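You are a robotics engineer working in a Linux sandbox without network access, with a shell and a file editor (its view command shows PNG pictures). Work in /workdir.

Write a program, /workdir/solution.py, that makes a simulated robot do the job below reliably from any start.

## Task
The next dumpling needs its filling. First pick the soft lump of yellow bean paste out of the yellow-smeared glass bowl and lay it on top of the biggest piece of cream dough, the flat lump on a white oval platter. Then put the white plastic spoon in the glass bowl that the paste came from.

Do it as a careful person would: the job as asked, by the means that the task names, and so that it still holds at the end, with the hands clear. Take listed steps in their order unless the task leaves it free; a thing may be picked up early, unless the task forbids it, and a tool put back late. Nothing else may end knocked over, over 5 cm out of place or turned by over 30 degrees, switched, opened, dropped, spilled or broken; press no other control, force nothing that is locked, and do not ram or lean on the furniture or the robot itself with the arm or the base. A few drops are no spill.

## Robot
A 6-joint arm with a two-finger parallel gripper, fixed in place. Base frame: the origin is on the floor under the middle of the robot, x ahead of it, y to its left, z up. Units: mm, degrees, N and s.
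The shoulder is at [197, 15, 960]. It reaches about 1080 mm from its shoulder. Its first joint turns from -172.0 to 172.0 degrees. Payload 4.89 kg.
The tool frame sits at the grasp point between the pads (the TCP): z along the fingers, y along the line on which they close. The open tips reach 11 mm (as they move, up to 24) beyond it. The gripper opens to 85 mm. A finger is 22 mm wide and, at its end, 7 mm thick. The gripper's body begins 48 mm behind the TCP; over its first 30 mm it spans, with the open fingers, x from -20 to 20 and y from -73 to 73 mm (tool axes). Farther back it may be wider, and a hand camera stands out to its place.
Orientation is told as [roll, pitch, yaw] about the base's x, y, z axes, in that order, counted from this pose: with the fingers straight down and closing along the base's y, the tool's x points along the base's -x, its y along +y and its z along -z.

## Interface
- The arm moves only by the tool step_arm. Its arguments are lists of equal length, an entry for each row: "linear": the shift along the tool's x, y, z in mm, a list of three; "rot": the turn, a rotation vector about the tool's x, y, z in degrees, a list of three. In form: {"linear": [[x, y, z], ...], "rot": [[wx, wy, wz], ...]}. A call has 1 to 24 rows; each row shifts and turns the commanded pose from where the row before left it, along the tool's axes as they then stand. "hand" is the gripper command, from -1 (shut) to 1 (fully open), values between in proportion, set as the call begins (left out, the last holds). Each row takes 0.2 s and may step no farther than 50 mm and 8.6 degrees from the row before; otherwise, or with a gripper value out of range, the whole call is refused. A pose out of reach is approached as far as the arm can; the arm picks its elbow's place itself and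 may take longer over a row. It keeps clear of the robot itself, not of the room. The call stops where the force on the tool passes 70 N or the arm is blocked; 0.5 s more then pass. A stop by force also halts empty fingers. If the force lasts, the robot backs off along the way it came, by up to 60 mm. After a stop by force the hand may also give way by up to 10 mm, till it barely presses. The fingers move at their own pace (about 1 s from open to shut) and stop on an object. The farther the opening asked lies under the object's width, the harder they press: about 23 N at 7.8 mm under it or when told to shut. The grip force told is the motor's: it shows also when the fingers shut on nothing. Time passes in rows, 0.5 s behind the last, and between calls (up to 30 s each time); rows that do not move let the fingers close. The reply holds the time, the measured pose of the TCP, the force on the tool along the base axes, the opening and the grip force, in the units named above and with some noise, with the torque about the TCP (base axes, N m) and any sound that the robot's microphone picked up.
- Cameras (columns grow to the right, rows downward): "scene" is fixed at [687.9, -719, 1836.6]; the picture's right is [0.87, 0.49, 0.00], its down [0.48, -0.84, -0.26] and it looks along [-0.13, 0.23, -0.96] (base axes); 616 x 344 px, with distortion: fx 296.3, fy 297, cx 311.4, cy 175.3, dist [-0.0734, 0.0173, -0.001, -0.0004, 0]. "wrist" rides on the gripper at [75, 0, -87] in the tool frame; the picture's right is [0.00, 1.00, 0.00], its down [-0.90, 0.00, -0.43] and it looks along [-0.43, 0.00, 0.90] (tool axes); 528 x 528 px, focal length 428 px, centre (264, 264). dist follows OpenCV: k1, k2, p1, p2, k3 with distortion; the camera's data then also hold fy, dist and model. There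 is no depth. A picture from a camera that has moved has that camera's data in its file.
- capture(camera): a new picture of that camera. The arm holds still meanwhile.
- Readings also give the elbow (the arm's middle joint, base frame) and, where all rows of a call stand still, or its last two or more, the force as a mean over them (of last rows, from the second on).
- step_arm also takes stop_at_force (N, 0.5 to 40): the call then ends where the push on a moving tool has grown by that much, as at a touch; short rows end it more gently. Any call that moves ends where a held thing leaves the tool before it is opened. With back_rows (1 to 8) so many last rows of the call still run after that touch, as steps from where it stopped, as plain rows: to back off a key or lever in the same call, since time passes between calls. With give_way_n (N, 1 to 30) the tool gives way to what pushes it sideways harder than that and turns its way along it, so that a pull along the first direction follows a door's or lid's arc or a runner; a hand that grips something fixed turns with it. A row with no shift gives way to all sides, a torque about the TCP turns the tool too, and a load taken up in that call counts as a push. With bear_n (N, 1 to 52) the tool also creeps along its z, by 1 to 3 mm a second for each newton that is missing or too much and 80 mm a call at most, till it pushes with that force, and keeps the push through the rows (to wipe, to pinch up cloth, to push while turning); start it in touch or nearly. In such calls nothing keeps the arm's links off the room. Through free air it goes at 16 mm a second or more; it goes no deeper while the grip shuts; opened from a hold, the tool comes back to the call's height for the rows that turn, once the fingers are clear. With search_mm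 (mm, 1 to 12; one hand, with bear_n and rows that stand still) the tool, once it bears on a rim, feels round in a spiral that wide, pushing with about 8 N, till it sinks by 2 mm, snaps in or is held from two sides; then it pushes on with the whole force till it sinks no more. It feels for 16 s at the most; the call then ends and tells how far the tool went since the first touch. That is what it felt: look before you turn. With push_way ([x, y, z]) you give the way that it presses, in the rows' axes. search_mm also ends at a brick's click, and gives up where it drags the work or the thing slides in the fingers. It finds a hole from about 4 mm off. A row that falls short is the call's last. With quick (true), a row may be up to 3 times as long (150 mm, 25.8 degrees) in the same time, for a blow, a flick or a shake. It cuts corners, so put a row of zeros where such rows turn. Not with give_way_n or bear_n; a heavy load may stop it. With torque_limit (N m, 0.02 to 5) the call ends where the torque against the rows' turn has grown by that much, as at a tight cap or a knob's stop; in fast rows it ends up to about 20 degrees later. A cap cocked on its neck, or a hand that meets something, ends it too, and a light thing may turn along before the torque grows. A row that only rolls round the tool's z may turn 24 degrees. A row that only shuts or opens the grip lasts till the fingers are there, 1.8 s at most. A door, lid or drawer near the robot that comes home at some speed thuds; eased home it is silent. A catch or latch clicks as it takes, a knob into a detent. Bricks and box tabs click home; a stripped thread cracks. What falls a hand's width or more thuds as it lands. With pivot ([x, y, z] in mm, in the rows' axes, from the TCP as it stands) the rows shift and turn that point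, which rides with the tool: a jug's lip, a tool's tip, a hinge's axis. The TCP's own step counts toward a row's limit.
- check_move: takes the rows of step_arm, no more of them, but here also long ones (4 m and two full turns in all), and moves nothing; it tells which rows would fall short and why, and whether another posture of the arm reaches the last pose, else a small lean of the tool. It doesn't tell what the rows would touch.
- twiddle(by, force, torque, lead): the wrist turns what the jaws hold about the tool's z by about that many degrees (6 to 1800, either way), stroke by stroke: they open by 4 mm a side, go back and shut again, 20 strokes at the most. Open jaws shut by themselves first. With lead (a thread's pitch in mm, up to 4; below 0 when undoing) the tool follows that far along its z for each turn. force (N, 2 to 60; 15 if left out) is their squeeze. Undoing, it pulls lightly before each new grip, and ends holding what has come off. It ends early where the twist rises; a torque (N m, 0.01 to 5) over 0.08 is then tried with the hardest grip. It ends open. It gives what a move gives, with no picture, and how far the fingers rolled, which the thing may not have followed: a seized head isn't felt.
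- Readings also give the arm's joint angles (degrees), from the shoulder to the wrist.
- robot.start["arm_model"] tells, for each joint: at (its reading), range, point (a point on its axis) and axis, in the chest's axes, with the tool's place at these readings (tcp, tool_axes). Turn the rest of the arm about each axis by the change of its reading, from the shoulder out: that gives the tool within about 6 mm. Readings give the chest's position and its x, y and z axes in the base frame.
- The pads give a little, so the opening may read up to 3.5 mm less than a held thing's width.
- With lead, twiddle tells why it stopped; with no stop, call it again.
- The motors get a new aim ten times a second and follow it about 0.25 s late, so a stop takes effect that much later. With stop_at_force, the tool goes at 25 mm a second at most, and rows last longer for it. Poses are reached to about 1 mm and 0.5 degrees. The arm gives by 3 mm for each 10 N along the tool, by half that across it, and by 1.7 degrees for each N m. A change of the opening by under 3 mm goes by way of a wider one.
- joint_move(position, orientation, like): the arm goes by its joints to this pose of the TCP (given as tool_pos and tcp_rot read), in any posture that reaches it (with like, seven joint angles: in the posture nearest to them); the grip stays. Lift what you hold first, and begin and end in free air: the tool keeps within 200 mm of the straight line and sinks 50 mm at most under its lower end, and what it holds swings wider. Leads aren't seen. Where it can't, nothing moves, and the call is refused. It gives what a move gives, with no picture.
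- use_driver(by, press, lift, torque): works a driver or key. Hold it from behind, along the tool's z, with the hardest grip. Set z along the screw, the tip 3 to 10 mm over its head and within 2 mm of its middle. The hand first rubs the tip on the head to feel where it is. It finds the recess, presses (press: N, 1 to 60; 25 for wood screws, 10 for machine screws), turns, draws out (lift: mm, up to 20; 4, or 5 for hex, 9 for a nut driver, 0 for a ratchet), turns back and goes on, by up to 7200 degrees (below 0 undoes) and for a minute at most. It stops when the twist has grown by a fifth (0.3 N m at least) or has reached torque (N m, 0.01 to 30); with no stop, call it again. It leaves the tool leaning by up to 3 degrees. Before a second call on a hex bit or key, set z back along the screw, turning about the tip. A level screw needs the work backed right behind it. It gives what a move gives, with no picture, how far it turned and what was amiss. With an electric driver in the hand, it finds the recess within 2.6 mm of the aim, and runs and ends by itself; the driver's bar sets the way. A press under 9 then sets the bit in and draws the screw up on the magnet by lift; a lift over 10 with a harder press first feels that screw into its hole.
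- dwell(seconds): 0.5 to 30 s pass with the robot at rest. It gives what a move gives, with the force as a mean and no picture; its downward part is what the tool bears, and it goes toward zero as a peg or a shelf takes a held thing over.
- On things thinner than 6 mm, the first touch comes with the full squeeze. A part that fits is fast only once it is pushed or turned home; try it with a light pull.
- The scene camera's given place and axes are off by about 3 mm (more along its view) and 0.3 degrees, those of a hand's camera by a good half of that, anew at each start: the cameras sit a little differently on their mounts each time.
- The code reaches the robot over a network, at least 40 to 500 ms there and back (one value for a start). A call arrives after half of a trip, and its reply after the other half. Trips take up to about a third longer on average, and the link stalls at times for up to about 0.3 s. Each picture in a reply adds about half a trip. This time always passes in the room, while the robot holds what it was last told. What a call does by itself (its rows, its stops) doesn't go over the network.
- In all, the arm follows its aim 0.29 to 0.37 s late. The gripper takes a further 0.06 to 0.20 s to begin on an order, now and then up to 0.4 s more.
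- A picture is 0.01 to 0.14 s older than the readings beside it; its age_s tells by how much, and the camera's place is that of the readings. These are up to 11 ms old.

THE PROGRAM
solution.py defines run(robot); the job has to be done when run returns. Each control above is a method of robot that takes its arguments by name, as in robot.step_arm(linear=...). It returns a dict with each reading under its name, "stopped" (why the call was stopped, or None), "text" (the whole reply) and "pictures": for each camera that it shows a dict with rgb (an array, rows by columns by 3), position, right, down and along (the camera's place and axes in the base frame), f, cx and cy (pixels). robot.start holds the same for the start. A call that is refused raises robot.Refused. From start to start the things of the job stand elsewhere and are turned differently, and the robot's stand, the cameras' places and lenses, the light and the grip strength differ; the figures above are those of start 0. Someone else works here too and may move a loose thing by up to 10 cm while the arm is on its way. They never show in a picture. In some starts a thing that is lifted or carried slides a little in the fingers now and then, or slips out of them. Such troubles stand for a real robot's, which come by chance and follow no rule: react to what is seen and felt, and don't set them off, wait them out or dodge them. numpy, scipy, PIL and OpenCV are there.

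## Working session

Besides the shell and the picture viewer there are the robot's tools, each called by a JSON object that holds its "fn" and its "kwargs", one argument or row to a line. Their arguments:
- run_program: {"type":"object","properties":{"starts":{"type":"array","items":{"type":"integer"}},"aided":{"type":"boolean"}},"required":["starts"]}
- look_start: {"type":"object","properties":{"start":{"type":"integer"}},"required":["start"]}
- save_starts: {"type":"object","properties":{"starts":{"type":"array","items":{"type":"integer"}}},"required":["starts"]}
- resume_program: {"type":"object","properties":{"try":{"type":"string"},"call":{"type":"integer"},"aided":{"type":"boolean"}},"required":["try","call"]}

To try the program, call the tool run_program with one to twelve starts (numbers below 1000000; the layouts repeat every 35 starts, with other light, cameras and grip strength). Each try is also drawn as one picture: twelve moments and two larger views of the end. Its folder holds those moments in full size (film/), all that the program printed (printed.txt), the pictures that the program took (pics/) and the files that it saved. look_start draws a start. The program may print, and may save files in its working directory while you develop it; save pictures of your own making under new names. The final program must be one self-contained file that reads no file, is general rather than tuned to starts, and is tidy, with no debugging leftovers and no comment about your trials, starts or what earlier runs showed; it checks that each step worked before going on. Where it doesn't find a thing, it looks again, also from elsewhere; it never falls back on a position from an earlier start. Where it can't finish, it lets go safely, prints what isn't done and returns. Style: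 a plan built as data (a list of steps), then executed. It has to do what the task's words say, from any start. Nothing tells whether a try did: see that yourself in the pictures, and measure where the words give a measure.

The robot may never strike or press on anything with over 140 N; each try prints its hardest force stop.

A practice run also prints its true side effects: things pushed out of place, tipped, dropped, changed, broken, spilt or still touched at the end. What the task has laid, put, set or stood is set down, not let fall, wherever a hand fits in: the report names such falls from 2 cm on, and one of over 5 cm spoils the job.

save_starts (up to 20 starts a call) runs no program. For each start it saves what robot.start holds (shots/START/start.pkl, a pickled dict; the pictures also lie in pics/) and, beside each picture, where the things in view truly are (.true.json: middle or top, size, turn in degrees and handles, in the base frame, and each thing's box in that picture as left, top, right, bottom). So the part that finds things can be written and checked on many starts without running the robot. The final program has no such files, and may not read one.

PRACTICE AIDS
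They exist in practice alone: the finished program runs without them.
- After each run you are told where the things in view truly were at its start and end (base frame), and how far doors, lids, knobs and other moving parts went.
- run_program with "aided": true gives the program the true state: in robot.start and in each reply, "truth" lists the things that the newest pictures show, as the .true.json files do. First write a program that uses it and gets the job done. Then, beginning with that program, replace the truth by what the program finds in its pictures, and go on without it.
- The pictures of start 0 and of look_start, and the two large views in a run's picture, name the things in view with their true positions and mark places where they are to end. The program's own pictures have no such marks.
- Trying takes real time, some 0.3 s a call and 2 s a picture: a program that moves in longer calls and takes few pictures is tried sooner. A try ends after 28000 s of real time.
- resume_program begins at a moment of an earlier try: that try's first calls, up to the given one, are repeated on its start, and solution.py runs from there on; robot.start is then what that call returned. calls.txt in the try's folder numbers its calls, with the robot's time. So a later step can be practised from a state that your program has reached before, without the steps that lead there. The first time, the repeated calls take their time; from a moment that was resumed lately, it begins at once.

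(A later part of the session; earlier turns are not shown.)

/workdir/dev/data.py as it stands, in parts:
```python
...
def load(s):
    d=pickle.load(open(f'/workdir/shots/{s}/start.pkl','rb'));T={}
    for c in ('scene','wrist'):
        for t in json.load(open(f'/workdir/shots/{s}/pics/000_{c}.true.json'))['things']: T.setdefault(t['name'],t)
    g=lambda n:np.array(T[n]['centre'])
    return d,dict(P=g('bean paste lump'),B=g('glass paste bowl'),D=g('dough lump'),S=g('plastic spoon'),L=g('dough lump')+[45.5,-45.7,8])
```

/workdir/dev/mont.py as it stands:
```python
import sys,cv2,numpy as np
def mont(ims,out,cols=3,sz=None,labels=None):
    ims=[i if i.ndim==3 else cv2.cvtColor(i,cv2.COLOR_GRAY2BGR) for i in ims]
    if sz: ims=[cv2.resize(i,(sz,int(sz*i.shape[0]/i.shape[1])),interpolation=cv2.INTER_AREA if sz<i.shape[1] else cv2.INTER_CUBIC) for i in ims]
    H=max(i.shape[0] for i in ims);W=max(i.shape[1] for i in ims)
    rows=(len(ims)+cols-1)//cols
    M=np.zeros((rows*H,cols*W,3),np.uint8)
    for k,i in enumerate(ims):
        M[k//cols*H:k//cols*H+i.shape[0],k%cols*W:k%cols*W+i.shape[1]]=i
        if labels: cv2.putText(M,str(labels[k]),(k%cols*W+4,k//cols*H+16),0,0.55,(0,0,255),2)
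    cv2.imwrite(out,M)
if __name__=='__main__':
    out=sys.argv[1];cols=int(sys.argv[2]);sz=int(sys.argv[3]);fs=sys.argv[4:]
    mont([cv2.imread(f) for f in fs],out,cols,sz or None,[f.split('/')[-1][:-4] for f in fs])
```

```bash
cd /workdir && cat dev/harness.py dev/drop.py dev/build.sh dev/pics.py; ls runs/027_start28 runs/027_start28/pics | head -80; cat runs/027_start28/printed.txt; cat runs/027_start28/debug.txt | head -120
```

```text
# ---- practice harness (not part of the final program)
import pickle as _pk, time as _tm, sys as _sys, traceback as _tb, builtins as _bi
_dbg=open('debug.txt','w'); _LOG=[]
np.set_printoptions(legacy='1.25',precision=1,suppress=True,linewidth=200)
def _d(*a): _bi.print(*a,file=_dbg,flush=True)
def print(*a): _bi.print(*a); _d('PRINT',*a)
def _stack(): return '/'.join(f.name for f in _tb.extract_stack()[:-2] if f.name in vars(Job) or f.name in vars(Arm))
class _Robot:
    def __init__(s,r): s.r=r; s.start=r.start; s.Refused=r.Refused; s.last=r.start; s.truth={}; s.n=0; s.note(r.start)
    def note(s,r):
        for t in r.get('truth') or []:
            n=t['name']
            if n in('bean paste lump','dough lump','plastic spoon','glass paste bowl'):
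                if n not in s.truth or np.linalg.norm(np.subtract(t['centre'],s.truth[n]['centre']))>2: _d('      TRUE',n,t['centre'],t.get('yaw'),t.get('tilt'))
                s.truth[n]=t
    def step_arm(s,**k):
        r=s.r.step_arm(**k); s.last=r; s.n+=1
        _d(s.n,f"t={r['time_s']}",_stack(),len(k['linear']),{a:round(b,2) for a,b in k.items() if a not in('linear','rot')},r['tool_pos'],r['tcp_rot'],'w',r['grip_width'],r['grip_force'],'F',r['force'],r['stopped'] or '',[l for l in r['text'].split('\n') if 'sound' in l.lower()] or '')
        return r
    def capture(s,camera):
        r=s.r.capture(camera=camera); s.n+=1; _d(s.n,'PIC',len(_LOG),camera,_stack()); s.note(r)
        _LOG.append(dict(tag=_stack().split('/')[0],cam=camera,pic=r['pictures'][camera],truth=dict(s.truth),width=s.last['grip_width'],p=s.last['tool_pos'],rpy=s.last['tcp_rot']))
        return r
def _wrap(f,show):
    def g(*a,**k):
        r=f(*a,**k); _d('      ',f.__name__,show(a,r)); return r
    g.__name__=f.__name__; return g
_at=lambda r: None if r is None else (r.at,)+tuple(round(float(x),1) for x in r[1:] if x is not None and np.ndim(x)==0)
find_lump=_wrap(find_lump,lambda a,r:(a[1],a[2],'->',_at(r),None if r is None else np.array(cv2.minAreaRect(r.outline[:,:2].astype(np.float32))[1])))
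fit_spoon=_wrap(fit_spoon,lambda a,r:(len(a[0]),_at(r[0]),round(r[1],2)))
counter_height=_wrap(counter_height,lambda a,r:r)
crossing=_wrap(crossing,lambda a,r:r)
find_rims=_wrap(find_rims,lambda a,r:[(x[:2],round(float(y),3)) for x,y in r])
Job.spot=_wrap(Job.spot,lambda a,r:(a[1].name,a[3],a[4],'->',_at(r)))
Job.choose=_wrap(Job.choose,lambda a,r:(round(r.cost,1),_at(r.pose),round(r.opening,1),r.closed,'counter',round(a[0].counter,1)))
Job.lower=_wrap(Job.lower,lambda a,r:r)
_run=run
def run(robot):
    try: _run(_Robot(robot))
    finally: _pk.dump(_LOG,open('log.pkl','wb'))

# practice only: lose each thing once on the way
_look=Job.look; _dropped=set()
def _look2(self,target,distance=HIGH_LOOK,side=0.0):
    if self.held and self.held.name not in _dropped:
        _dropped.add(self.held.name)
        rs=np.random.default_rng(int(abs(sum(self.robot.start['tool_pos'])*10))+len(_dropped))
        way=self.arm.line_to(self.look_pose(target,distance,side),25.); f=rs.uniform(0.02,0.98)
        self.arm.move(way[int(f*len(way))],25.)
        w=self.taken.closed or 0
        self.arm.set_opening(self.arm.opening+12); self.arm.set_opening(w)
        print('DROP',self.held.name,round(f,2),self.arm.pose.at)
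    return _look(self,target,distance,side)
_look2.__name__='look'; Job.look=_look2
#!/bin/bash
cd /workdir; cat dev/p1_geometry.py dev/p2_vision.py dev/p3_arm.py dev/p4_job.py > dev/final.py
if [ "$1" = final ]; then cp dev/final.py solution.py; else cat dev/final.py dev/harness.py "$@" > solution.py; fi
python3 -m py_compile solution.py && wc -l solution.py
import sys,pickle
sys.path.insert(0,'/workdir/dev')
from mont import mont
# pics.py cols size run:idx,idx run:tag ...
ims=[];lab=[]
for a in sys.argv[3:]:
    r,sel=a.split(':'); sel=sel.split(',')
    for k,l in enumerate(pickle.load(open(f'/workdir/runs/{r}/log.pkl','rb'))):
        if str(k) in sel or l['tag'] in sel or sel==['all']: ims.append(l['pic']['rgb'][:,:,::-1].copy());lab.append(r.split('start')[-1]+' '+str(k)+' '+l['tag'])
mont(ims,'/tmp/a.png',int(sys.argv[1]),int(sys.argv[2]),lab)
runs/027_start28:
calls.txt
debug.txt
film
film.png
log.pkl
pics
printed.txt
solution.py

runs/027_start28/pics:
000_scene.json
000_scene.png
000_wrist.json
000_wrist.png
003_wrist.json
003_wrist.png
005_wrist.json
005_wrist.png
008_wrist.json
008_wrist.png
010_wrist.json
010_wrist.png
015_wrist.json
015_wrist.png
027_wrist.json
027_wrist.png
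031_wrist.json
031_wrist.png
033_wrist.json
033_wrist.png
034_scene.json
034_scene.png
036_wrist.json
036_wrist.png
037_scene.json
037_scene.png
039_wrist.json
039_wrist.png
040_scene.json
040_scene.png
042_wrist.json
042_wrist.png
043_scene.json
043_scene.png
045_wrist.json
045_wrist.png
046_scene.json
046_scene.png
048_wrist.json
048_wrist.png
049_scene.json
049_scene.png
051_wrist.json
051_wrist.png
054_wrist.json
054_wrist.png
056_wrist.json
056_wrist.png
058_wrist.json
058_wrist.png
061_wrist.json
061_wrist.png
063_wrist.json
063_wrist.png
065_wrist.json
065_wrist.png
068_wrist.json
068_wrist.png
070_wrist.json
070_wrist.png
072_wrist.json
072_wrist.png
075_wrist.json
075_wrist.png
077_wrist.json
077_wrist.png
079_wrist.json
079_wrist.png
082_wrist.json
lay paste: the bean paste is not in the hand
check paste: the paste does not lie on the dough
grip paste: there is no way to get the hand there
grip paste: there is no way to get the hand there
grip paste: there is no way to get the hand there
grip paste: there is no way to get the hand there
grip paste: there is no way to get the hand there
grip paste: there is no way to get the hand there
grip paste: there is no way to get the hand there
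grip paste: there is no way to get the hand there
Not done: pinch the bean paste; lay it on the biggest piece of dough; see that it lies there; grip the spoon; lift it; put it in the paste bowl; see that it lies there; see that the paste has stayed on the dough
      TRUE bean paste lump [635.0, -524.0, 805.0] None None
      TRUE dough lump [642.0, -242.0, 810.0] None None
      TRUE plastic spoon [753.0, -263.0, 823.0] -174.0 14
      TRUE glass paste bowl [628.0, -691.0, 832.0] 178.0 0
       spot ('bean paste', array([ 551.7, -440.2,  805.5]), 750, '->', (array([ 636.6, -526.5,  805.5]),))
1 t=5.4 survey/look/move/send 14 {} [595.6, -543.5, 1024.9] [0.0, 5.1, -42.5] w 85.5 0.1 F [0.0, -0.3, -0.3]  
2 PIC 0 wrist survey/look/view_of
3 t=7.2 survey/look/move/send 4 {} [649.7, -482.9, 1023.3] [-0.1, 5.0, -42.4] w 85.5 0.0 F [0.5, 0.1, 0.3]  
4 PIC 1 wrist survey/look/view_of
       counter_height 801.5
       spot ('bean paste', array([ 636.6, -526.5,  807. ]), 750, '->', (array([ 636.8, -526.2,  807. ]),))
       find_lump (array([ 636.8, -526.2,  807. ]), 20, '->', (array([ 634.9, -523.4,  807. ]),), array([21.6, 36.2]))
       spot ('bean paste', array([ 636.8, -526.2,  807. ]), 750, '->', (array([ 634.9, -523.4,  807. ]),))
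       spot ('big piece of dough', array([ 551.9, -440.2,  813.5]), 750, '->', (array([ 644.4, -243. ,  813.5]),))
       find_rims [(array([ 627.9, -690. ]), 0.163), (array([ 884.4, -543. ]), -0.0)]
       spot ('paste bowl', array([ 644.4, -243. ,  865.5]), 750, '->', (array([ 627.9, -690. ,  865.5]),))
       fit_spoon (1, (array([ 754.1, -263.8,  819.3]), 8.7, -4.1), 0.88)
       spot ('spoon', array([ 644.4, -243. ,  821.5]), 300, '->', (array([ 754.1, -263.8,  819.3]), 8.7, -4.1))
       find_rims [(array([ 627.6, -690. ]), 0.163), (array([ 884.1, -543. ]), 0.0)]
5 t=17.4 grip_paste/locate/look/move/send 4 {} [627.0, -515.0, 1002.7] [0.0, 5.0, -42.4] w 85.5 0.0 F [-0.1, -0.3, 0.1]  
6 PIC 2 wrist grip_paste/locate/look/view_of
       spot ('bean paste', array([ 634.9, -523.4,  807. ]), 120, '->', (array([ 634.9, -523.3,  807. ]),))
       find_rims [(array([ 627.9, -690.8]), 0.082), (array([ 701.4, -363.8]), 0.0), (array([ 792.9, -606.8]), -0.0)]
       spot ('paste bowl', array([ 634.9, -523.3,  865.5]), 190, '->', (array([ 627.9, -690.8,  865.5]),))
7 t=19.5 grip_paste/second_look/look/move/send 4 {} [672.6, -464.1, 1003.7] [-0.1, 5.0, -42.4] w 85.5 0.0 F [-0.7, 0.3, -0.4]  
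8 PIC 3 wrist grip_paste/second_look/look/view_of
       find_lump (array([ 634.9, -523.3,  807. ]), 25, '->', (array([ 634.9, -523.3,  807. ]),), array([21.9, 36.8]))
       crossing (array([ 634.9, -523.4,  806.8]), 0.021779682872367243)
       choose (0.3, (array([ 634.9, -523.4,  825.6]), 309.0, 0.0), 32.6, 17.908384339922808, 'counter', 801.5)
9 t=21.8 grip_paste/hover/set_opening 1 {'hand': -0.23} [672.5, -464.2, 1003.8] [-0.1, 5.0, -42.4] w 32.8 0.0 F [-0.6, -0.3, 0.8]  
10 t=23.6 grip_paste/hover/move/send 5 {} [636.5, -524.3, 932.3] [0.0, 0.1, -50.9] w 32.8 0.1 F [-1.0, 0.8, -0.2]  
11 t=26.6 grip_paste/hover/feel/send 11 {'stop_at_force': 4.0} [634.7, -522.3, 887.3] [0.0, 0.1, -50.9] w 32.8 0.2 F [0.3, 0.7, -0.6]  
12 PIC 4 wrist grip_paste/hover/view_of
       find_lump (array([ 634.9, -523.4,  806.8]), 10, '->', (array([ 635.1, -523.2,  806.8]),), array([21.2, 36.4]))
13 t=30.1 grip_paste/lower/feel/send 13 {'stop_at_force': 3.5} [635.9, -523.0, 837.7] [0.0, 0.1, -50.9] w 32.8 0.0 F [0.4, 0.2, 0.0]  
14 t=32.7 grip_paste/lower/feel/send 16 {'stop_at_force': 2.5} [634.8, -523.3, 823.2] [0.0, 0.1, -50.9] w 32.8 0.0 F [0.3, 0.3, 1.2] stopped in row 10: the force on the tool changed by as much as was asked; the commanded pose now lies on the row's line, as far along as the tool got 
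       lower -2.404379318168253
15 t=34.1 grip_paste/move/send 3 {} [634.8, -523.2, 825.5] [0.0, 0.1, -50.9] w 32.8 0.0 F [0.0, -0.6, 0.2]  
16 t=35.2 grip_paste/close_softly/set_opening 1 {'hand': -0.35} [634.8, -523.2, 825.5] [0.0, 0.1, -50.9] w 27.6 0.0 F [-0.4, -0.6, 0.1]  
17 t=36.9 grip_paste/close_softly/set_opening 1 {'hand': -0.42} [634.8, -523.2, 825.5] [0.0, 0.1, -50.9] w 25.1 0.1 F [-0.1, 0.0, 0.2]  
18 t=38.6 grip_paste/close_softly/set_opening 1 {'hand': -0.5} [634.8, -523.2, 825.5] [0.0, 0.1, -50.9] w 21.7 0.0 F [0.0, 0.3, -0.3]  
19 t=40.6 grip_paste/close_softly/set_opening 1 {'hand': -0.58} [634.9, -523.2, 825.6] [0.0, 0.1, -50.9] w 17.2 0.0 F [0.3, -0.1, 0.7] stopped in row 1: the held thing left the tool; the commanded pose is now the measured one 
20 t=43.4 lay_paste/rise/move/send 10 {} [632.4, -523.3, 902.4] [0.0, 0.1, -50.9] w 17.2 0.2 F [0.4, -0.3, 0.8]  
21 PIC 5 wrist lay_paste/paste_in_hand/view_of
       find_lump (array([ 632.6, -523.3,  882.2]), 16, '->', None, None)
PRINT lay paste: the bean paste is not in the hand
22 t=45.4 check_paste/lies_at/rise/move/send 5 {} [633.7, -524.5, 945.0] [0.0, 0.1, -50.9] w 17.2 0.0 F [0.1, 0.5, 0.9]  
23 t=46.9 check_paste/lies_at/locate/look/move/send 4 {} [624.0, -516.6, 1003.5] [0.1, 5.0, -42.6] w 17.2 0.2 F [0.3, -0.9, -0.3]  
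24 PIC 6 wrist check_paste/lies_at/locate/look/view_of
       spot ('bean paste', array([ 632.4, -523.3,  805.4]), 120, '->', None)
25 t=48.6 check_paste/lies_at/locate/search/look/move/send 3 {} [624.1, -516.7, 1003.5] [0.1, 5.0, -42.6] w 17.2 0.1 F [0.2, 0.2, -0.4]  
26 PIC 7 wrist check_paste/lies_at/locate/search/look/view_of
       spot ('bean paste', array([ 632.4, -523.3,  805.4]), 150, '->', None)
27 PIC 8 scene check_paste/lies_at/locate/search/view_of
       spot ('bean paste', array([ 632.4, -523.3,  805.4]), 750, '->', None)
28 t=52.5 check_paste/lies_at/locate/search/look/move/send 6 {} [758.0, -500.9, 998.1] [0.0, -4.1, -35.5] w 17.2 0.0 F [-0.8, 0.0, 0.5]  
29 PIC 9 wrist check_paste/lies_at/locate/search/look/view_of
       spot ('bean paste', array([ 792.4, -523.3,  805.4]), 150, '->', None)
30 PIC 10 scene check_paste/lies_at/locate/search/view_of
       spot ('bean paste', array([ 632.4, -523.3,  805.4]), 750, '->', None)
31 t=56.2 check_paste/lies_at/locate/search/look/move/send 6 {} [701.9, -380.8, 1003.1] [-0.1, 4.8, -30.8] w 17.2 0.0 F [-0.5, 0.5, -0.3]  
32 PIC 11 wrist check_paste/lies_at/locate/search/look/view_of
       spot ('bean paste', array([ 712.4, -384.7,  805.4]), 150, '->', None)
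33 PIC 12 scene check_paste/lies_at/locate/search/view_of
       spot ('bean paste', array([ 632.4, -523.3,  805.4]), 750, '->', None)
34 t=60.1 check_paste/lies_at/locate/search/look/move/send 6 {} [543.0, -377.2, 1000.8] [-0.1, 4.9, -38.0] w 17.2 0.2 F [0.2, -0.2, 0.6]  
35 PIC 13 wrist check_paste/lies_at/locate/search/look/view_of
       spot ('bean paste', array([ 552.4, -384.7,  805.4]), 150, '->', None)
36 PIC 14 scene check_paste/lies_at/locate/search/view_of
       spot ('bean paste', array([ 632.4, -523.3,  805.4]), 750, '->', None)
37 t=64.0 check_paste/lies_at/locate/search/look/move/send 6 {} [464.7, -514.6, 1002.6] [0.1, 5.1, -51.7] w 17.2 0.0 F [0.7, -1.8, 0.6]  
38 PIC 15 wrist check_paste/lies_at/locate/search/look/view_of
       spot ('bean paste', array([ 472.4, -523.3,  805.4]), 150, '->', None)
39 PIC 16 scene check_paste/lies_at/locate/search/view_of
       spot ('bean paste', array([ 632.4, -523.3,  805.4]), 750, '->', None)
40 t=68.0 check_paste/lies_at/locate/search/look/move/send 6 {} [548.2, -649.4, 1003.6] [0.0, 5.2, -53.2] w 17.2 0.1 F [0.0, 0.3, 0.1]  
41 PIC 17 wrist check_paste/lies_at/locate/search/look/view_of
       spot ('bean paste', array([ 552.4, -661.9,  805.4]), 150, '->', None)
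42 PIC 18 scene check_paste/lies_at/locate/search/view_of
       spot ('bean paste', array([ 632.4, -523.3,  805.4]), 750, '->', None)
43 t=72.0 check_paste/lies_at/locate/search/look/move/send 6 {} [677.4, -629.9, 998.8] [0.1, -7.0, -45.6] w 17.2 0.1 F [0.5, 0.0, -0.3]  
44 PIC 19 wrist check_paste/lies_at/locate/search/look/view_of
       spot ('bean paste', array([ 712.4, -661.9,  805.4]), 150, '->', (array([ 666.6, -775.9,  805.4]),))
45 t=74.2 check_paste/lies_at/locate/look/move/send 5 {} [620.9, -723.3, 986.5] [0.0, -13.1, -51.9] w 17.2 0.1 F [1.1, 0.4, 0.2]  
46 PIC 20 wrist check_paste/lies_at/locate/look/view_of
       spot ('bean paste', array([ 666.6, -775.9,  805.4]), 120, '->', (array([ 675.6, -764.8,  805.4]),))
PRINT check paste: the paste does not lie on the dough
47 t=75.9 grip_paste/locate/look/move/send 3 {} [631.7, -708.2, 989.9] [0.0, -13.1, -51.4] w 17.2 0.0 F [0.4, 0.7, -0.1]  
48 PIC 21 wrist grip_paste/locate/look/view_of
       spot ('bean paste', array([ 675.6, -764.8,  805.4]), 120, '->', (array([ 673.6, -767.3,  805.4]),))
       find_rims [(array([ 627.6, -690.3]), 0.19), (array([ 672.6, -891.3]), -0.0)]
       spot ('paste bowl', array([ 673.6, -767.3,  863.9]), 190, '->', (array([ 627.6, -690.3,  863.9]),))
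49 t=78.1 grip_paste/second_look/look/move/send 4 {} [575.2, -754.9, 988.2] [0.0, -13.1, -51.4] w 17.2 0.1 F [-0.1, 0.5, 0.0]  
50 PIC 22 wrist grip_paste/second_look/look/view_of
       find_lump (array([ 673.6, -767.3,  805.4]), 25, '->', (array([ 682.7, -759.8,  805.4]),), array([26.9, 23.7]))
       crossing (array([ 659.8, -749. ,  840.2]), 0.06433794568162085)
PRINT grip paste: there is no way to get the hand there
51 t=80.8 grip_paste/locate/look/move/send 5 {} [622.2, -700.4, 1027.9] [-0.2, -10.1, -51.4] w 17.2 0.0 F [-0.1, 0.4, -0.5]  
52 PIC 23 wrist grip_paste/locate/look/view_of
       spot ('bean paste', array([ 659.8, -749. ,  840.2]), 120, '->', (array([ 660. , -748.7,  840.2]),))
       find_rims [(array([ 627.5, -691.2]), 0.191), (array([ 651.5, -884.7]), 0.0), (array([ 801.5, -650.7]), 0.0)]
       spot ('paste bowl', array([ 660. , -748.7,  863.9]), 190, '->', (array([ 627.5, -691.2,  863.9]),))
53 t=82.8 grip_paste/second_look/look/move/send 4 {} [566.4, -743.4, 1030.3] [-0.1, -10.1, -51.4] w 17.2 0.1 F [0.3, -0.9, 0.5]  
54 PIC 24 wrist grip_paste/second_look/look/view_of
       find_lump (array([ 660. , -748.7,  840.2]), 25, '->', (array([ 659.9, -748.9,  840.2]),), array([23. , 18.9]))
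       crossing (array([ 660.4, -749.1,  839.4]), 0.11637426026750428)
PRINT grip paste: there is no way to get the hand there
55 t=85.3 grip_paste/locate/look/move/send 4 {} [621.9, -701.6, 1026.0] [-0.2, -10.1, -51.5] w 17.2 0.0 F [-0.1, 0.3, -0.3]  
56 PIC 25 wrist grip_paste/locate/look/view_of
       spot ('bean paste', array([ 660.4, -749.1,  839.4]), 120, '->', (array([ 660.4, -749.1,  839.4]),))
       find_rims [(array([ 627.9, -690.1]), 0.193), (array([ 651.9, -883.6]), 0.0), (array([ 800.4, -651.1]), 0.0)]
       spot ('paste bowl', array([ 660.4, -749.1,  863.9]), 190, '->', (array([ 627.9, -690.1,  863.9]),))
57 t=87.3 grip_paste/second_look/look/move/send 4 {} [567.9, -745.4, 1025.3] [-0.1, -10.1, -51.4] w 17.2 0.0 F [-0.1, -1.0, 0.2]  
58 PIC 26 wrist grip_paste/second_look/look/view_of
       find_lump (array([ 660.4, -749.1,  839.4]), 25, '->', (array([ 660.4, -748.9,  839.4]),), array([22.8, 18.1]))
       crossing (array([ 660.2, -748.8,  839.7]), 0.18525740831197893)
PRINT grip paste: there is no way to get the hand there
59 t=89.7 grip_paste/locate/look/move/send 4 {} [624.7, -701.4, 1027.6] [-0.2, -10.1, -51.5] w 17.2 0.0 F [0.4, 0.1, -0.2]  
60 PIC 27 wrist grip_paste/locate/look/view_of
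       spot ('bean paste', array([ 660.2, -748.8,  839.7]), 120, '->', (array([ 660.2, -748.9,  839.7]),))
```

```bash
cd /workdir && python3 dev/pics.py 3 500 027_start28:4,5,6,8,19,24
```

```text
(no output)
```

View /tmp/a.png

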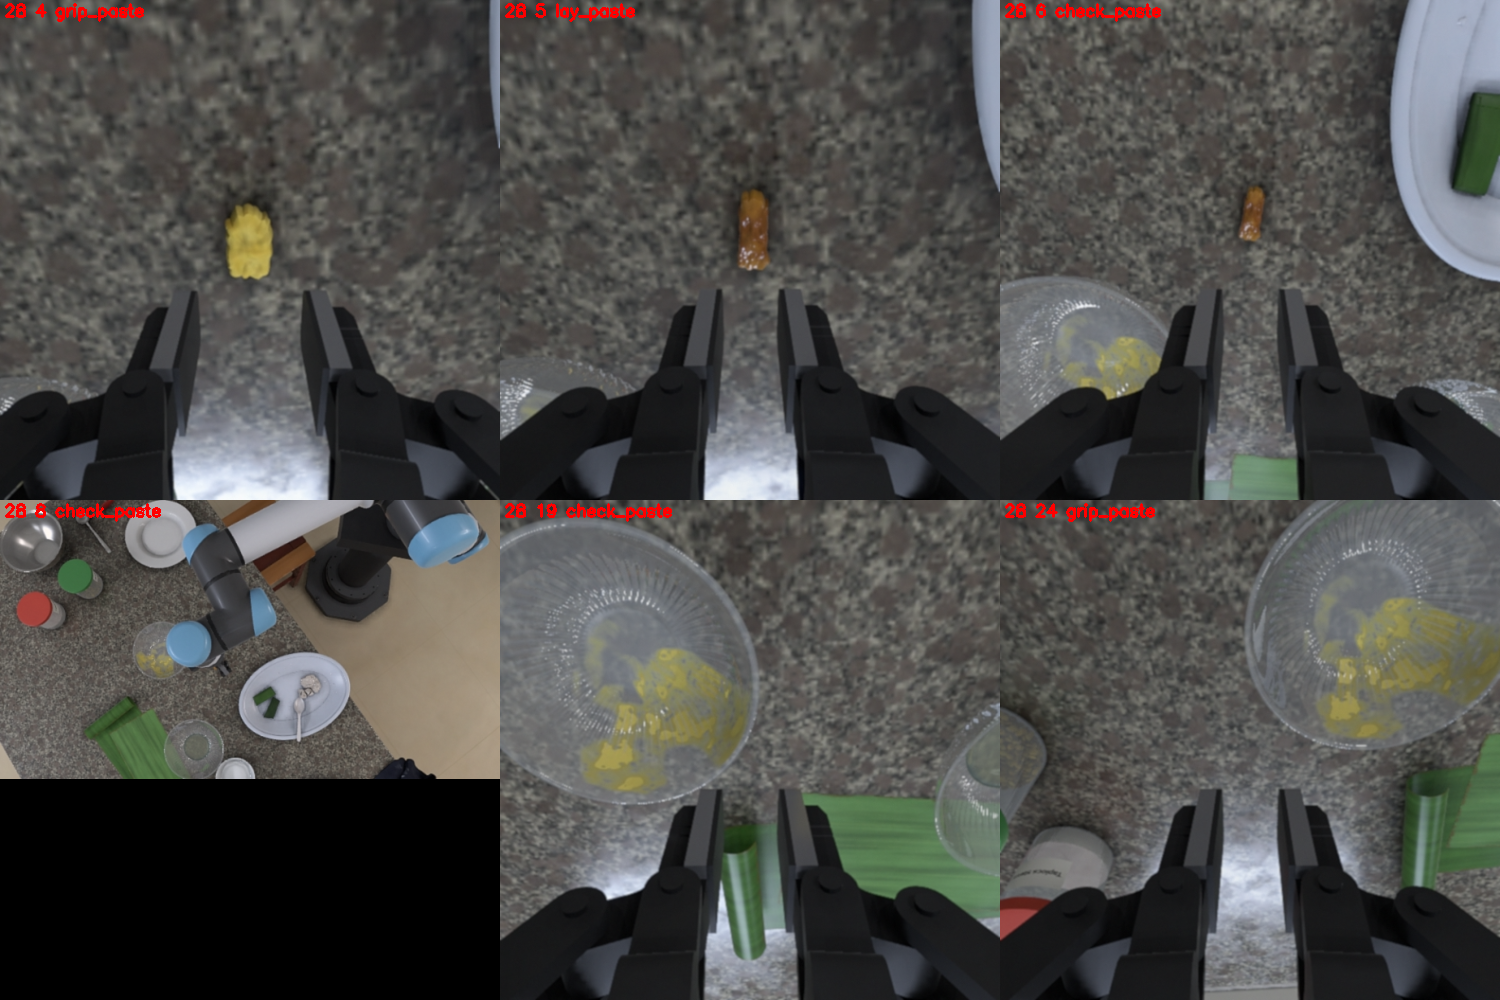

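```bash
cd /workdir && for r in 027_start25 027_start26 027_start28 027_start29 027_start30 027_start31 026_start6 026_start9 026_start13 026_start15; do echo == $r; grep -E "close_softly|choose" runs/$r/debug.txt | head -7 | cut -c1-220; done; grep -l "left the tool" runs/*/debug.txt
```

```text
== 027_start25
       choose (6.6, (array([ 741.8, -559.1,  822.7]), 299.0, 0.0), 34.3, 17.847036728203875, 'counter', 800.5)
16 t=36.9 grip_paste/close_softly/set_opening 1 {'hand': -0.27} [742.0, -558.7, 825.2] [0.2, -0.1, -61.1] w 31.1 0.1 F [-0.2, 0.2, -0.2]  
17 t=38.6 grip_paste/close_softly/set_opening 1 {'hand': -0.35} [742.0, -558.7, 825.2] [0.2, -0.1, -61.1] w 27.2 0.1 F [0.0, -0.1, -0.5]  
18 t=40.2 grip_paste/close_softly/set_opening 1 {'hand': -0.42} [742.0, -558.7, 825.2] [0.2, -0.1, -61.1] w 24.4 0.0 F [-0.1, 0.0, 0.4]  
19 t=41.9 grip_paste/close_softly/set_opening 1 {'hand': -0.5} [742.0, -558.7, 825.2] [0.2, -0.1, -61.1] w 20.8 0.3 F [0.3, 0.5, -0.1]  
20 t=43.1 grip_paste/close_softly/set_opening 1 {'hand': -0.58} [742.0, -558.7, 825.2] [0.2, -0.1, -61.1] w 16.7 0.3 F [0.7, -0.3, -0.4]  
       choose (22.1, (array([ 744.2, -274.9,  843.1]), -111.1, 0.1), 26.8, None, 'counter', 800.1)
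== 027_start26
       choose (0.4, (array([ 706.3, -523.7,  824.7]), 309.0, 0.0), 32.2, 17.58586876591818, 'counter', 801.0)
16 t=32.7 grip_paste/close_softly/set_opening 1 {'hand': -0.35} [706.4, -523.4, 825.6] [0.3, 0.1, -50.9] w 27.2 0.1 F [0.0, -1.2, -0.1]  
17 t=34.2 grip_paste/close_softly/set_opening 1 {'hand': -0.43} [706.4, -523.4, 825.5] [0.3, 0.1, -50.9] w 23.9 0.0 F [-0.1, 0.3, 0.1]  
18 t=35.6 grip_paste/close_softly/set_opening 1 {'hand': -0.51} [706.4, -523.4, 825.5] [0.3, 0.1, -50.9] w 21.4 0.1 F [-1.0, 0.2, -0.7]  
19 t=37.1 grip_paste/close_softly/set_opening 1 {'hand': -0.59} [706.4, -523.4, 825.6] [0.3, 0.1, -50.9] w 17.3 0.4 F [0.6, 0.4, -0.1]  
       choose (22.1, (array([ 709. , -241.8,  842.9]), 69.1, -0.2), 26.8, None, 'counter', 799.9)
       choose (7.0, (array([ 730.1, -292.6,  830. ]), 0.0, 0.0), 29.5, 14.429999999999998, 'counter', 799.9)
== 027_start28
       choose (0.3, (array([ 634.9, -523.4,  825.6]), 309.0, 0.0), 32.6, 17.908384339922808, 'counter', 801.5)
16 t=35.2 grip_paste/close_softly/set_opening 1 {'hand': -0.35} [634.8, -523.2, 825.5] [0.0, 0.1, -50.9] w 27.6 0.0 F [-0.4, -0.6, 0.1]  
17 t=36.9 grip_paste/close_softly/set_opening 1 {'hand': -0.42} [634.8, -523.2, 825.5] [0.0, 0.1, -50.9] w 25.1 0.1 F [-0.1, 0.0, 0.2]  
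18 t=38.6 grip_paste/close_softly/set_opening 1 {'hand': -0.5} [634.8, -523.2, 825.5] [0.0, 0.1, -50.9] w 21.7 0.0 F [0.0, 0.3, -0.3]  
19 t=40.6 grip_paste/close_softly/set_opening 1 {'hand': -0.58} [634.9, -523.2, 825.6] [0.0, 0.1, -50.9] w 17.2 0.0 F [0.3, -0.1, 0.7] stopped in row 1: the held thing left the tool; the commanded pose is now the measure
== 027_start29
       choose (0.2, (array([ 707. , -525.9,  825.8]), 315.0, 0.0), 32.2, 17.60695885154508, 'counter', 803.5)
16 t=36.4 grip_paste/close_softly/set_opening 1 {'hand': -0.35} [706.9, -525.9, 825.9] [0.1, 0.2, -44.9] w 27.8 0.0 F [0.6, -0.9, 0.0]  
17 t=38.1 grip_paste/close_softly/set_opening 1 {'hand': -0.43} [706.9, -525.9, 825.9] [0.1, 0.2, -44.9] w 24.5 0.1 F [-0.2, -0.6, 0.0]  
18 t=39.2 grip_paste/close_softly/set_opening 1 {'hand': -0.51} [706.9, -525.9, 825.9] [0.1, 0.2, -44.9] w 20.5 0.4 F [-0.1, 0.7, -0.3]  
19 t=40.4 grip_paste/close_softly/set_opening 1 {'hand': -0.59} [706.9, -525.9, 825.9] [0.1, 0.2, -44.9] w 16.6 0.7 F [0.7, 0.1, 0.5]  
       choose (22.5, (array([ 711. , -242.2,  843. ]), -104.9, -0.2), 26.4, None, 'counter', 800.0)
       choose (24.1, (array([ 736.8, -288.3,  836.9]), 6.0, 0.0), 23.7, 9.94118508388693, 'counter', 800.0)
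== 027_start30
       choose (0.2, (array([ 669.4, -487.3,  824.3]), 315.0, 0.0), 32.2, 17.60695885154508, 'counter', 802.0)
16 t=39.3 grip_paste/close_softly/set_opening 1 {'hand': -0.35} [670.4, -488.0, 824.8] [0.1, 0.1, -44.8] w 27.7 0.1 F [-0.2, 0.0, 0.5]  
17 t=41.2 grip_paste/close_softly/set_opening 1 {'hand': -0.43} [670.4, -488.0, 824.8] [0.1, 0.1, -44.8] w 24.5 0.1 F [-0.1, 0.0, 1.0]  
18 t=43.2 grip_paste/close_softly/set_opening 1 {'hand': -0.51} [670.4, -488.0, 824.8] [0.1, 0.1, -44.8] w 21.2 0.1 F [0.1, -0.5, 0.2]  
19 t=44.7 grip_paste/close_softly/set_opening 1 {'hand': -0.59} [670.4, -488.0, 824.8] [0.1, 0.1, -44.8] w 17.5 0.3 F [-0.5, -0.2, -0.7]  
       choose (21.0, (array([ 672.4, -203.7,  843.2]), 65.2, -0.1), 26.4, None, 'counter', 800.1)
       choose (0.2, (array([ 679. , -278.1,  831.4]), 330.0, 0.0), 29.1, 14.094996299037257, 'counter', 800.1)
== 027_start31
       choose (0.2, (array([ 704.8, -523.9,  820.7]), 315.0, 0.0), 32.2, 17.60695885154508, 'counter', 798.0)
16 t=31.4 grip_paste/close_softly/set_opening 1 {'hand': -0.35} [705.1, -524.2, 825.3] [0.2, 0.0, -44.9] w 27.1 0.1 F [0.1, 0.8, 0.5]  
17 t=33.0 grip_paste/close_softly/set_opening 1 {'hand': -0.43} [705.1, -524.2, 825.3] [0.2, 0.0, -44.9] w 24.4 0.0 F [0.5, 0.1, 0.0]  
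18 t=34.6 grip_paste/close_softly/set_opening 1 {'hand': -0.51} [705.1, -524.2, 825.3] [0.2, 0.0, -44.9] w 21.4 0.1 F [0.3, 0.1, 0.3]  
19 t=35.9 grip_paste/close_softly/set_opening 1 {'hand': -0.59} [705.1, -524.2, 825.3] [0.2, 0.0, -44.9] w 15.5 0.4 F [-0.1, 0.6, 0.6]  
       choose (19.9, (array([ 706.3, -247. ,  842.8]), -104.9, -0.1), 26.4, None, 'counter', 799.8)
       choose (32.5, (array([ 703.9, -442.8,  821.8]), 243.0, -5.0), 49.5, 25.019483144924102, 'counter', 799.8)
== 026_start6
       choose (0.1, (array([ 669.5, -560. ,  822.6]), 315.0, 0.0), 32.2, 17.606958851545045, 'counter', 799.0)
16 t=36.7 pick_paste/close_softly/set_opening 1 {'hand': -0.35} [670.2, -560.8, 825.4] [0.3, -0.2, -44.9] w 27.5 0.1 F [-0.3, -0.6, 0.4]  
17 t=38.3 pick_paste/close_softly/set_opening 1 {'hand': -0.43} [670.2, -560.8, 825.4] [0.3, -0.2, -44.9] w 23.7 0.2 F [-0.9, 0.9, -0.6]  
18 t=39.9 pick_paste/close_softly/set_opening 1 {'hand': -0.51} [670.2, -560.8, 825.4] [0.3, -0.2, -44.9] w 20.8 0.1 F [-0.5, 0.3, 0.4]  
19 t=41.1 pick_paste/close_softly/set_opening 1 {'hand': -0.59} [670.2, -560.8, 825.5] [0.3, -0.2, -44.9] w 16.3 0.2 F [-0.2, 0.3, 0.4]  
       choose (21.0, (array([ 673.5, -273.4,  843.1]), 65.1, -0.1), 25.3, None, 'counter', 800.1)
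       choose (1.0, (array([ 786.4, -299.1,  840.4]), 5.5, 12.2), 28.0, None, 'counter', 800.1)
== 026_start9
       choose (0.2, (array([ 742.4, -560.1,  820.3]), 315.0, 0.0), 31.9, 17.313509537352672, 'counter', 798.0)
16 t=33.9 pick_paste/close_softly/set_opening 1 {'hand': -0.36} [742.7, -561.5, 825.6] [0.1, 0.0, -45.0] w 27.7 0.0 F [-1.4, -0.4, -0.4]  
17 t=34.8 pick_paste/close_softly/set_opening 1 {'hand': -0.44} [742.7, -561.5, 825.7] [0.1, 0.0, -45.0] w 23.6 0.0 F [-0.1, -0.8, 0.2]  
18 t=36.2 pick_paste/close_softly/set_opening 1 {'hand': -0.51} [742.7, -561.5, 825.6] [0.1, 0.0, -45.0] w 20.6 0.1 F [0.0, -0.4, -0.5]  
19 t=41.9 pick_paste/close_softly/set_opening 1 {'hand': -0.59} [742.8, -561.5, 825.7] [0.1, 0.0, -45.0] w 17.6 0.2 F [0.2, 0.4, 1.0]  
       choose (23.3, (array([ 746.6, -273.2,  843.1]), 65.0, -0.0), 26.6, None, 'counter', 800.1)
       choose (1.0, (array([ 856.7, -299. ,  839.1]), 6.0, 19.7), 28.0, None, 'counter', 800.1)
== 026_start13
       choose (0.2, (array([ 707.4, -525.5,  821.6]), 315.0, 0.0), 32.6, 17.90040816573749, 'counter', 798.5)
16 t=35.5 pick_paste/close_softly/set_opening 1 {'hand': -0.35} [707.6, -526.0, 825.5] [0.0, 0.2, -45.0] w 27.6 0.0 F [-0.3, 0.3, -0.4]  
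17 t=37.2 pick_paste/close_softly/set_opening 1 {'hand': -0.42} [707.6, -526.0, 825.5] [0.0, 0.2, -45.0] w 24.8 0.1 F [-0.1, -0.6, 0.3]  
18 t=38.9 pick_paste/close_softly/set_opening 1 {'hand': -0.5} [707.6, -526.0, 825.5] [0.0, 0.2, -45.0] w 20.9 0.1 F [-0.8, 0.0, -0.8]  
19 t=40.1 pick_paste/close_softly/set_opening 1 {'hand': -0.58} [707.6, -526.0, 825.5] [0.0, 0.2, -45.0] w 16.7 0.4 F [0.0, -0.4, 0.7]  
       choose (21.3, (array([ 710.3, -238. ,  842.9]), 65.0, -0.2), 25.7, None, 'counter', 799.9)
       choose (1.0, (array([ 823.9, -264.2,  840.5]), 6.0, 13.5), 28.0, None, 'counter', 799.9)
== 026_start15
       choose (27.4, (array([ 741.7, -489.1,  822.4]), 405.0, 0.0), 47.4, 25.491199461775043, 'counter', 798.5)
16 t=40.8 pick_paste/close_softly/set_opening 1 {'hand': -0.01} [742.6, -487.5, 825.2] [-0.2, 0.0, 45.1] w 42.4 0.0 F [0.6, -0.1, -0.7]  
17 t=42.7 pick_paste/close_softly/set_opening 1 {'hand': -0.09} [742.6, -487.5, 825.2] [-0.2, 0.0, 45.1] w 38.3 0.1 F [-0.4, 0.8, 0.0]  
18 t=44.7 pick_paste/close_softly/set_opening 1 {'hand': -0.17} [742.6, -487.5, 825.2] [-0.2, 0.0, 45.1] w 35.2 0.0 F [-0.2, 0.0, -0.2]  
19 t=50.7 pick_paste/close_softly/set_opening 1 {'hand': -0.24} [742.6, -487.5, 825.2] [-0.2, 0.0, 45.1] w 31.2 0.5 F [-0.8, 0.3, -0.4]  
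20 t=56.8 pick_paste/close_softly/set_opening 1 {'hand': -0.32} [742.6, -487.5, 825.2] [-0.2, 0.0, 45.1] w 28.5 0.0 F [0.1, -0.5, 0.2]  
21 t=58.3 pick_paste/close_softly/set_opening 1 {'hand': -0.4} [742.6, -487.4, 825.3] [-0.2, 0.0, 45.1] w 24.5 0.4 F [0.3, 0.1, 0.0]  
runs/016_start24/debug.txt
runs/027_start26/debug.txt
runs/027_start28/debug.txt
```

```bash
cd /workdir && cat runs/027_start28/calls.txt | head -30; grep -n "left the tool" runs/*/debug.txt | cut -c1-220
```

```text
1 5.4 s step_arm
2 5.5 s capture
3 7.2 s step_arm
4 7.3 s capture
5 17.4 s step_arm
6 17.5 s capture
7 19.5 s step_arm
8 19.6 s capture
9 21.8 s step_arm
10 23.6 s step_arm
11 26.6 s step_arm
12 26.6 s capture
13 30.1 s step_arm
14 32.7 s step_arm
15 34.1 s step_arm
16 35.2 s step_arm
17 36.9 s step_arm
18 38.6 s step_arm
19 40.6 s step_arm
20 43.4 s step_arm
21 43.5 s capture
22 45.4 s step_arm
23 46.9 s step_arm
24 47.0 s capture
25 48.6 s step_arm
26 48.6 s capture
27 48.9 s capture
28 52.5 s step_arm
29 52.6 s capture
30 52.9 s capture
runs/016_start24/debug.txt:246:116 t=234.8 put_spoon/locate/look/move/send 8 {} [564.9, -660.7, 938.3] [0.1, 5.1, -50.7] w 0.0 15.9 F [0.4, -0.2, 0.1] stopped in row 8: the held thing left the tool; the commanded pose is
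runs/016_start24/debug.txt:247:PRINT put spoon: the arm was stopped (stopped in row 8: the held thing left the tool; the commanded pose is now the measured one)
runs/027_start26/debug.txt:206:109 t=184.1 put_spoon/move/send 5 {} [599.8, -693.1, 921.2] [-0.3, -16.8, -52.4] w 0.1 28.6 F [0.7, 0.5, -0.2] stopped in row 5: the held thing left the tool; the commanded pose is now the 
runs/027_start26/debug.txt:207:PRINT put spoon: the arm was stopped (stopped in row 5: the held thing left the tool; the commanded pose is now the measured one)
runs/027_start28/debug.txt:42:19 t=40.6 grip_paste/close_softly/set_opening 1 {'hand': -0.58} [634.9, -523.2, 825.6] [0.0, 0.1, -50.9] w 17.2 0.0 F [0.3, -0.1, 0.7] stopped in row 1: the held thing left the tool; the com
```

```bash
cd /workdir && for r in runs/02[4567]_*; do echo -n "$(basename $r): "; grep -m1 choose $r/debug.txt | sed -E 's/.*\), ([0-9.]+), ([0-9.]{4})[0-9]*, .counter.*/open \1 closed \2/' | tr '\n' ' '; awk '/close_softly/ && !done {for(i=1;i<=NF;i++) if($i=="w") printf "%s(%s,%s) ", $(i+1), $(i+2), substr($2,3)-t; f=1} {if($2 ~ /^t=/) t=substr($2,3)} f && !/close_softly/ && / w / && n<3 {done=1; n++; for(i=1;i<=NF;i++) if($i=="w") printf "| %s(%s) ", $(i+1), $(i+2)} END{print ""}' $r/debug.txt; done
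```

```text
024_start4: open 32.2 closed 17.6 27.4(0.1,2) 24.4(0.1,1.9) 20.5(0.0,1.8) 17.6(0.0,1.6) | 17.6(0.1) | 17.6(0.2) | 17.6(0.6) 
025_start1: open 32.2 closed 17.5 27.6(0.1,1.1) 24.7(0.1,1.6) 20.6(0.0,1.6) 17.3(0.3,1.9) | 17.3(0.0) | 17.3(0.0) | 17.3(0.2) 
025_start10: open 47.3 closed 25.4 42.3(0.0,1.1) 38.4(0.1,1.7) 35.0(0.0,1.6) 32.6(0.1,1.7) 27.6(0.3,1.3) 24.1(0.2,1.1) | 24.1(0.1) | 24.1(0.6) | 24.1(0.2) 
025_start11: open 32.3 closed 17.7 28.0(0.0,1.9) 24.1(0.1,1.7) 20.7(0.1,1.6) 17.3(0.6,1.5) | 17.3(0.1) | 17.3(0.3) | 17.3(0.1) 
025_start14: open 47.3 closed 25.3 42.1(0.1,1.2) 39.4(0.2,1.6) 35.1(0.1,1.6) 31.1(0.3,5.8) 27.8(0.3,5.8) 24.6(0.6,1.2) | 24.6(0.3) | 24.6(0.4) | 24.6(0.1) 
025_start2: open 32.2 closed 17.6 27.5(0.0,1.6) 24.7(0.1,1.5) 20.4(0.2,1.5) 17.6(0.2,1.2) | 17.6(0.1) | 17.6(0.0) | 17.6(0.5) 
025_start20: open 46.3 closed 24.9 41.1(0.0,1.1) 38.4(0.1,1.6) 35.3(0.1,1.5) 29.4(0.4,5.7) 28.3(0.1,1.5) 22.3(0.5,1.2) | 22.3(0.4) | 22.3(0.2) | 22.3(0.3) 
025_start24: open 47.4 closed 25.4 42.5(0.1,1.5) 39.4(0.0,1.9) 35.6(0.1,1.9) 32.5(0.7,2) 28.6(0.4,1.4) 24.9(0.1,1.4) | 24.4(0.2) | 24.4(0.0) | 24.4(0.1) 
025_start44: open 32.6 closed 17.8 27.6(0.1,1.5) 24.4(0.0,1.6) 21.5(0.0,1.5) 17.6(0.4,1.5) | 17.6(0.5) | 17.6(0.0) | 17.6(0.0) 
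025_start45: open 47.1 closed 25.2 42.3(0.1,1.3) 38.3(0.1,1.1) 35.3(0.0,1.7) 31.2(0.3,5.8) 28.1(0.3,1.3) 24.9(0.2,1.3) | 24.3(0.6) | 24.3(0.7) | 24.3(0.5) 
025_start5: open 36.6 closed 17.6 30.5(0.1,1.1) 27.5(0.0,1.5) 24.3(0.1,1.6) 20.6(0.6,1.5) 16.8(0.5,1.1) | 16.8(0.2) | 16.8(0.4) | 16.8(0.3) 
025_start8: open 47.1 closed 25.2 42.3(0.0,1.1) 38.7(0.1,1.5) 35.2(0.1,1.5) 31.9(0.1,1.6) 28.6(0.1,1.5) 24.6(0.1,1.4) | 24.6(0.2) | 24.6(0.2) | 24.6(0.7) 
026_start13: open 32.6 closed 17.9 27.6(0.0,1.3) 24.8(0.1,1.7) 20.9(0.1,1.7) 16.7(0.4,1.2) | 16.7(0.3) | 16.7(0.0) | 16.7(0.4) 
026_start15: open 47.4 closed 25.4 42.4(0.0,1.5) 38.3(0.1,1.9) 35.2(0.0,2) 31.2(0.5,6) 28.5(0.0,6.1) 24.5(0.4,1.5) | 24.5(0.0) | 24.5(0.7) | 24.5(0.3) 
026_start17: open 32.6 closed 17.8 28.6(0.0,2.2) 24.3(0.2,2) 21.4(0.1,1.9) 17.7(0.3,1.5) | 17.1(0.7) | 17.1(0.5) | 17.1(0.0) 
026_start21: open 32.4 closed 17.7 27.1(0.1,1.2) 24.6(0.1,1.6) 21.0(0.0,1.7) 17.6(0.2,1.6) | 17.6(0.1) | 17.6(0.2) | 17.6(0.0) 
026_start22: open 32.4 closed 17.7 28.0(0.0,1.8) 24.8(0.1,1.7) 20.9(0.0,1.6) 16.9(0.1,1.2) | 16.9(0.5) | 16.9(0.8) | 16.9(0.7) 
026_start23: open 32.6 closed 17.9 27.8(0.1,1.3) 24.1(0.2,1.5) 21.3(0.1,1.5) 17.0(0.8,1.1) | 17.0(0.0) | 17.0(0.5) | 17.0(0.1) 
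026_start6: open 32.2 closed 17.6 27.5(0.1,1.2) 23.7(0.2,1.6) 20.8(0.1,1.6) 16.3(0.2,1.2) | 16.3(0.3) | 16.3(0.3) | 16.3(0.2) 
026_start9: open 31.9 closed 17.3 27.7(0.0,1) 23.6(0.0,0.9) 20.6(0.1,1.4) 17.6(0.2,5.7) | 17.6(1.0) | 17.6(0.2) | 17.6(0.2) 
027_start25: open 34.3 closed 17.8 31.1(0.1,1.6) 27.2(0.1,1.7) 24.4(0.0,1.6) 20.8(0.3,1.7) 16.7(0.3,1.2) | 16.5(0.3) | 16.5(0.7) | 28.4(0.0) 
027_start26: open 32.2 closed 17.5 27.2(0.1,1) 23.9(0.0,1.5) 21.4(0.1,1.4) 17.3(0.4,1.5) | 17.3(0.0) | 17.3(0.1) | 29.6(0.1) 
027_start28: open 32.6 closed 17.9 27.6(0.0,1.1) 25.1(0.1,1.7) 21.7(0.0,1.7) 17.2(0.0,2) | 17.2(0.2) | 17.2(0.0) | 17.2(0.2) 
027_start29: open 32.2 closed 17.6 27.8(0.0,1.2) 24.5(0.1,1.7) 20.5(0.4,1.1) 16.6(0.7,1.2) | 16.6(0.5) | 16.6(0.5) | 28.7(0.0) 
027_start30: open 32.2 closed 17.6 27.7(0.1,1.5) 24.5(0.1,1.9) 21.2(0.1,2) 17.5(0.3,1.5) | 16.9(0.6) | 16.9(0.1) | 29.4(0.1) 
027_start31: open 32.2 closed 17.6 27.1(0.1,1.4) 24.4(0.0,1.6) 21.4(0.1,1.6) 15.5(0.4,1.3) | 15.5(0.7) | 15.5(0.2) | 27.8(0.0) 
```

```bash
cd /workdir && cat > /tmp/inhand.py <<'E'
import sys,pickle,glob,cv2
sys.path.insert(0,'/workdir/dev')
from mont import mont
ims=[];lab=[]
for r in sorted(glob.glob('/workdir/runs/%s_start*'%sys.argv[1])):
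    try: L=pickle.load(open(r+'/log.pkl','rb'))
    except: continue
    k=next((i for i,l in enumerate(L) if l['width']<30 and l['cam']=='wrist' and 'paste' in l['tag'] and l['p'][2]>890),None)
    if k is None: continue
    ims.append(L[k]['pic']['rgb'][200:400,164:364,::-1].copy()); lab.append(r.split('/')[-1].replace('_start',' ')+' w%.1f'%L[k]['width'])
mont(ims,'/tmp/a.png',7,220,lab)
E
python3 /tmp/inhand.py '02[4567]'
```

```text
(no output)
```

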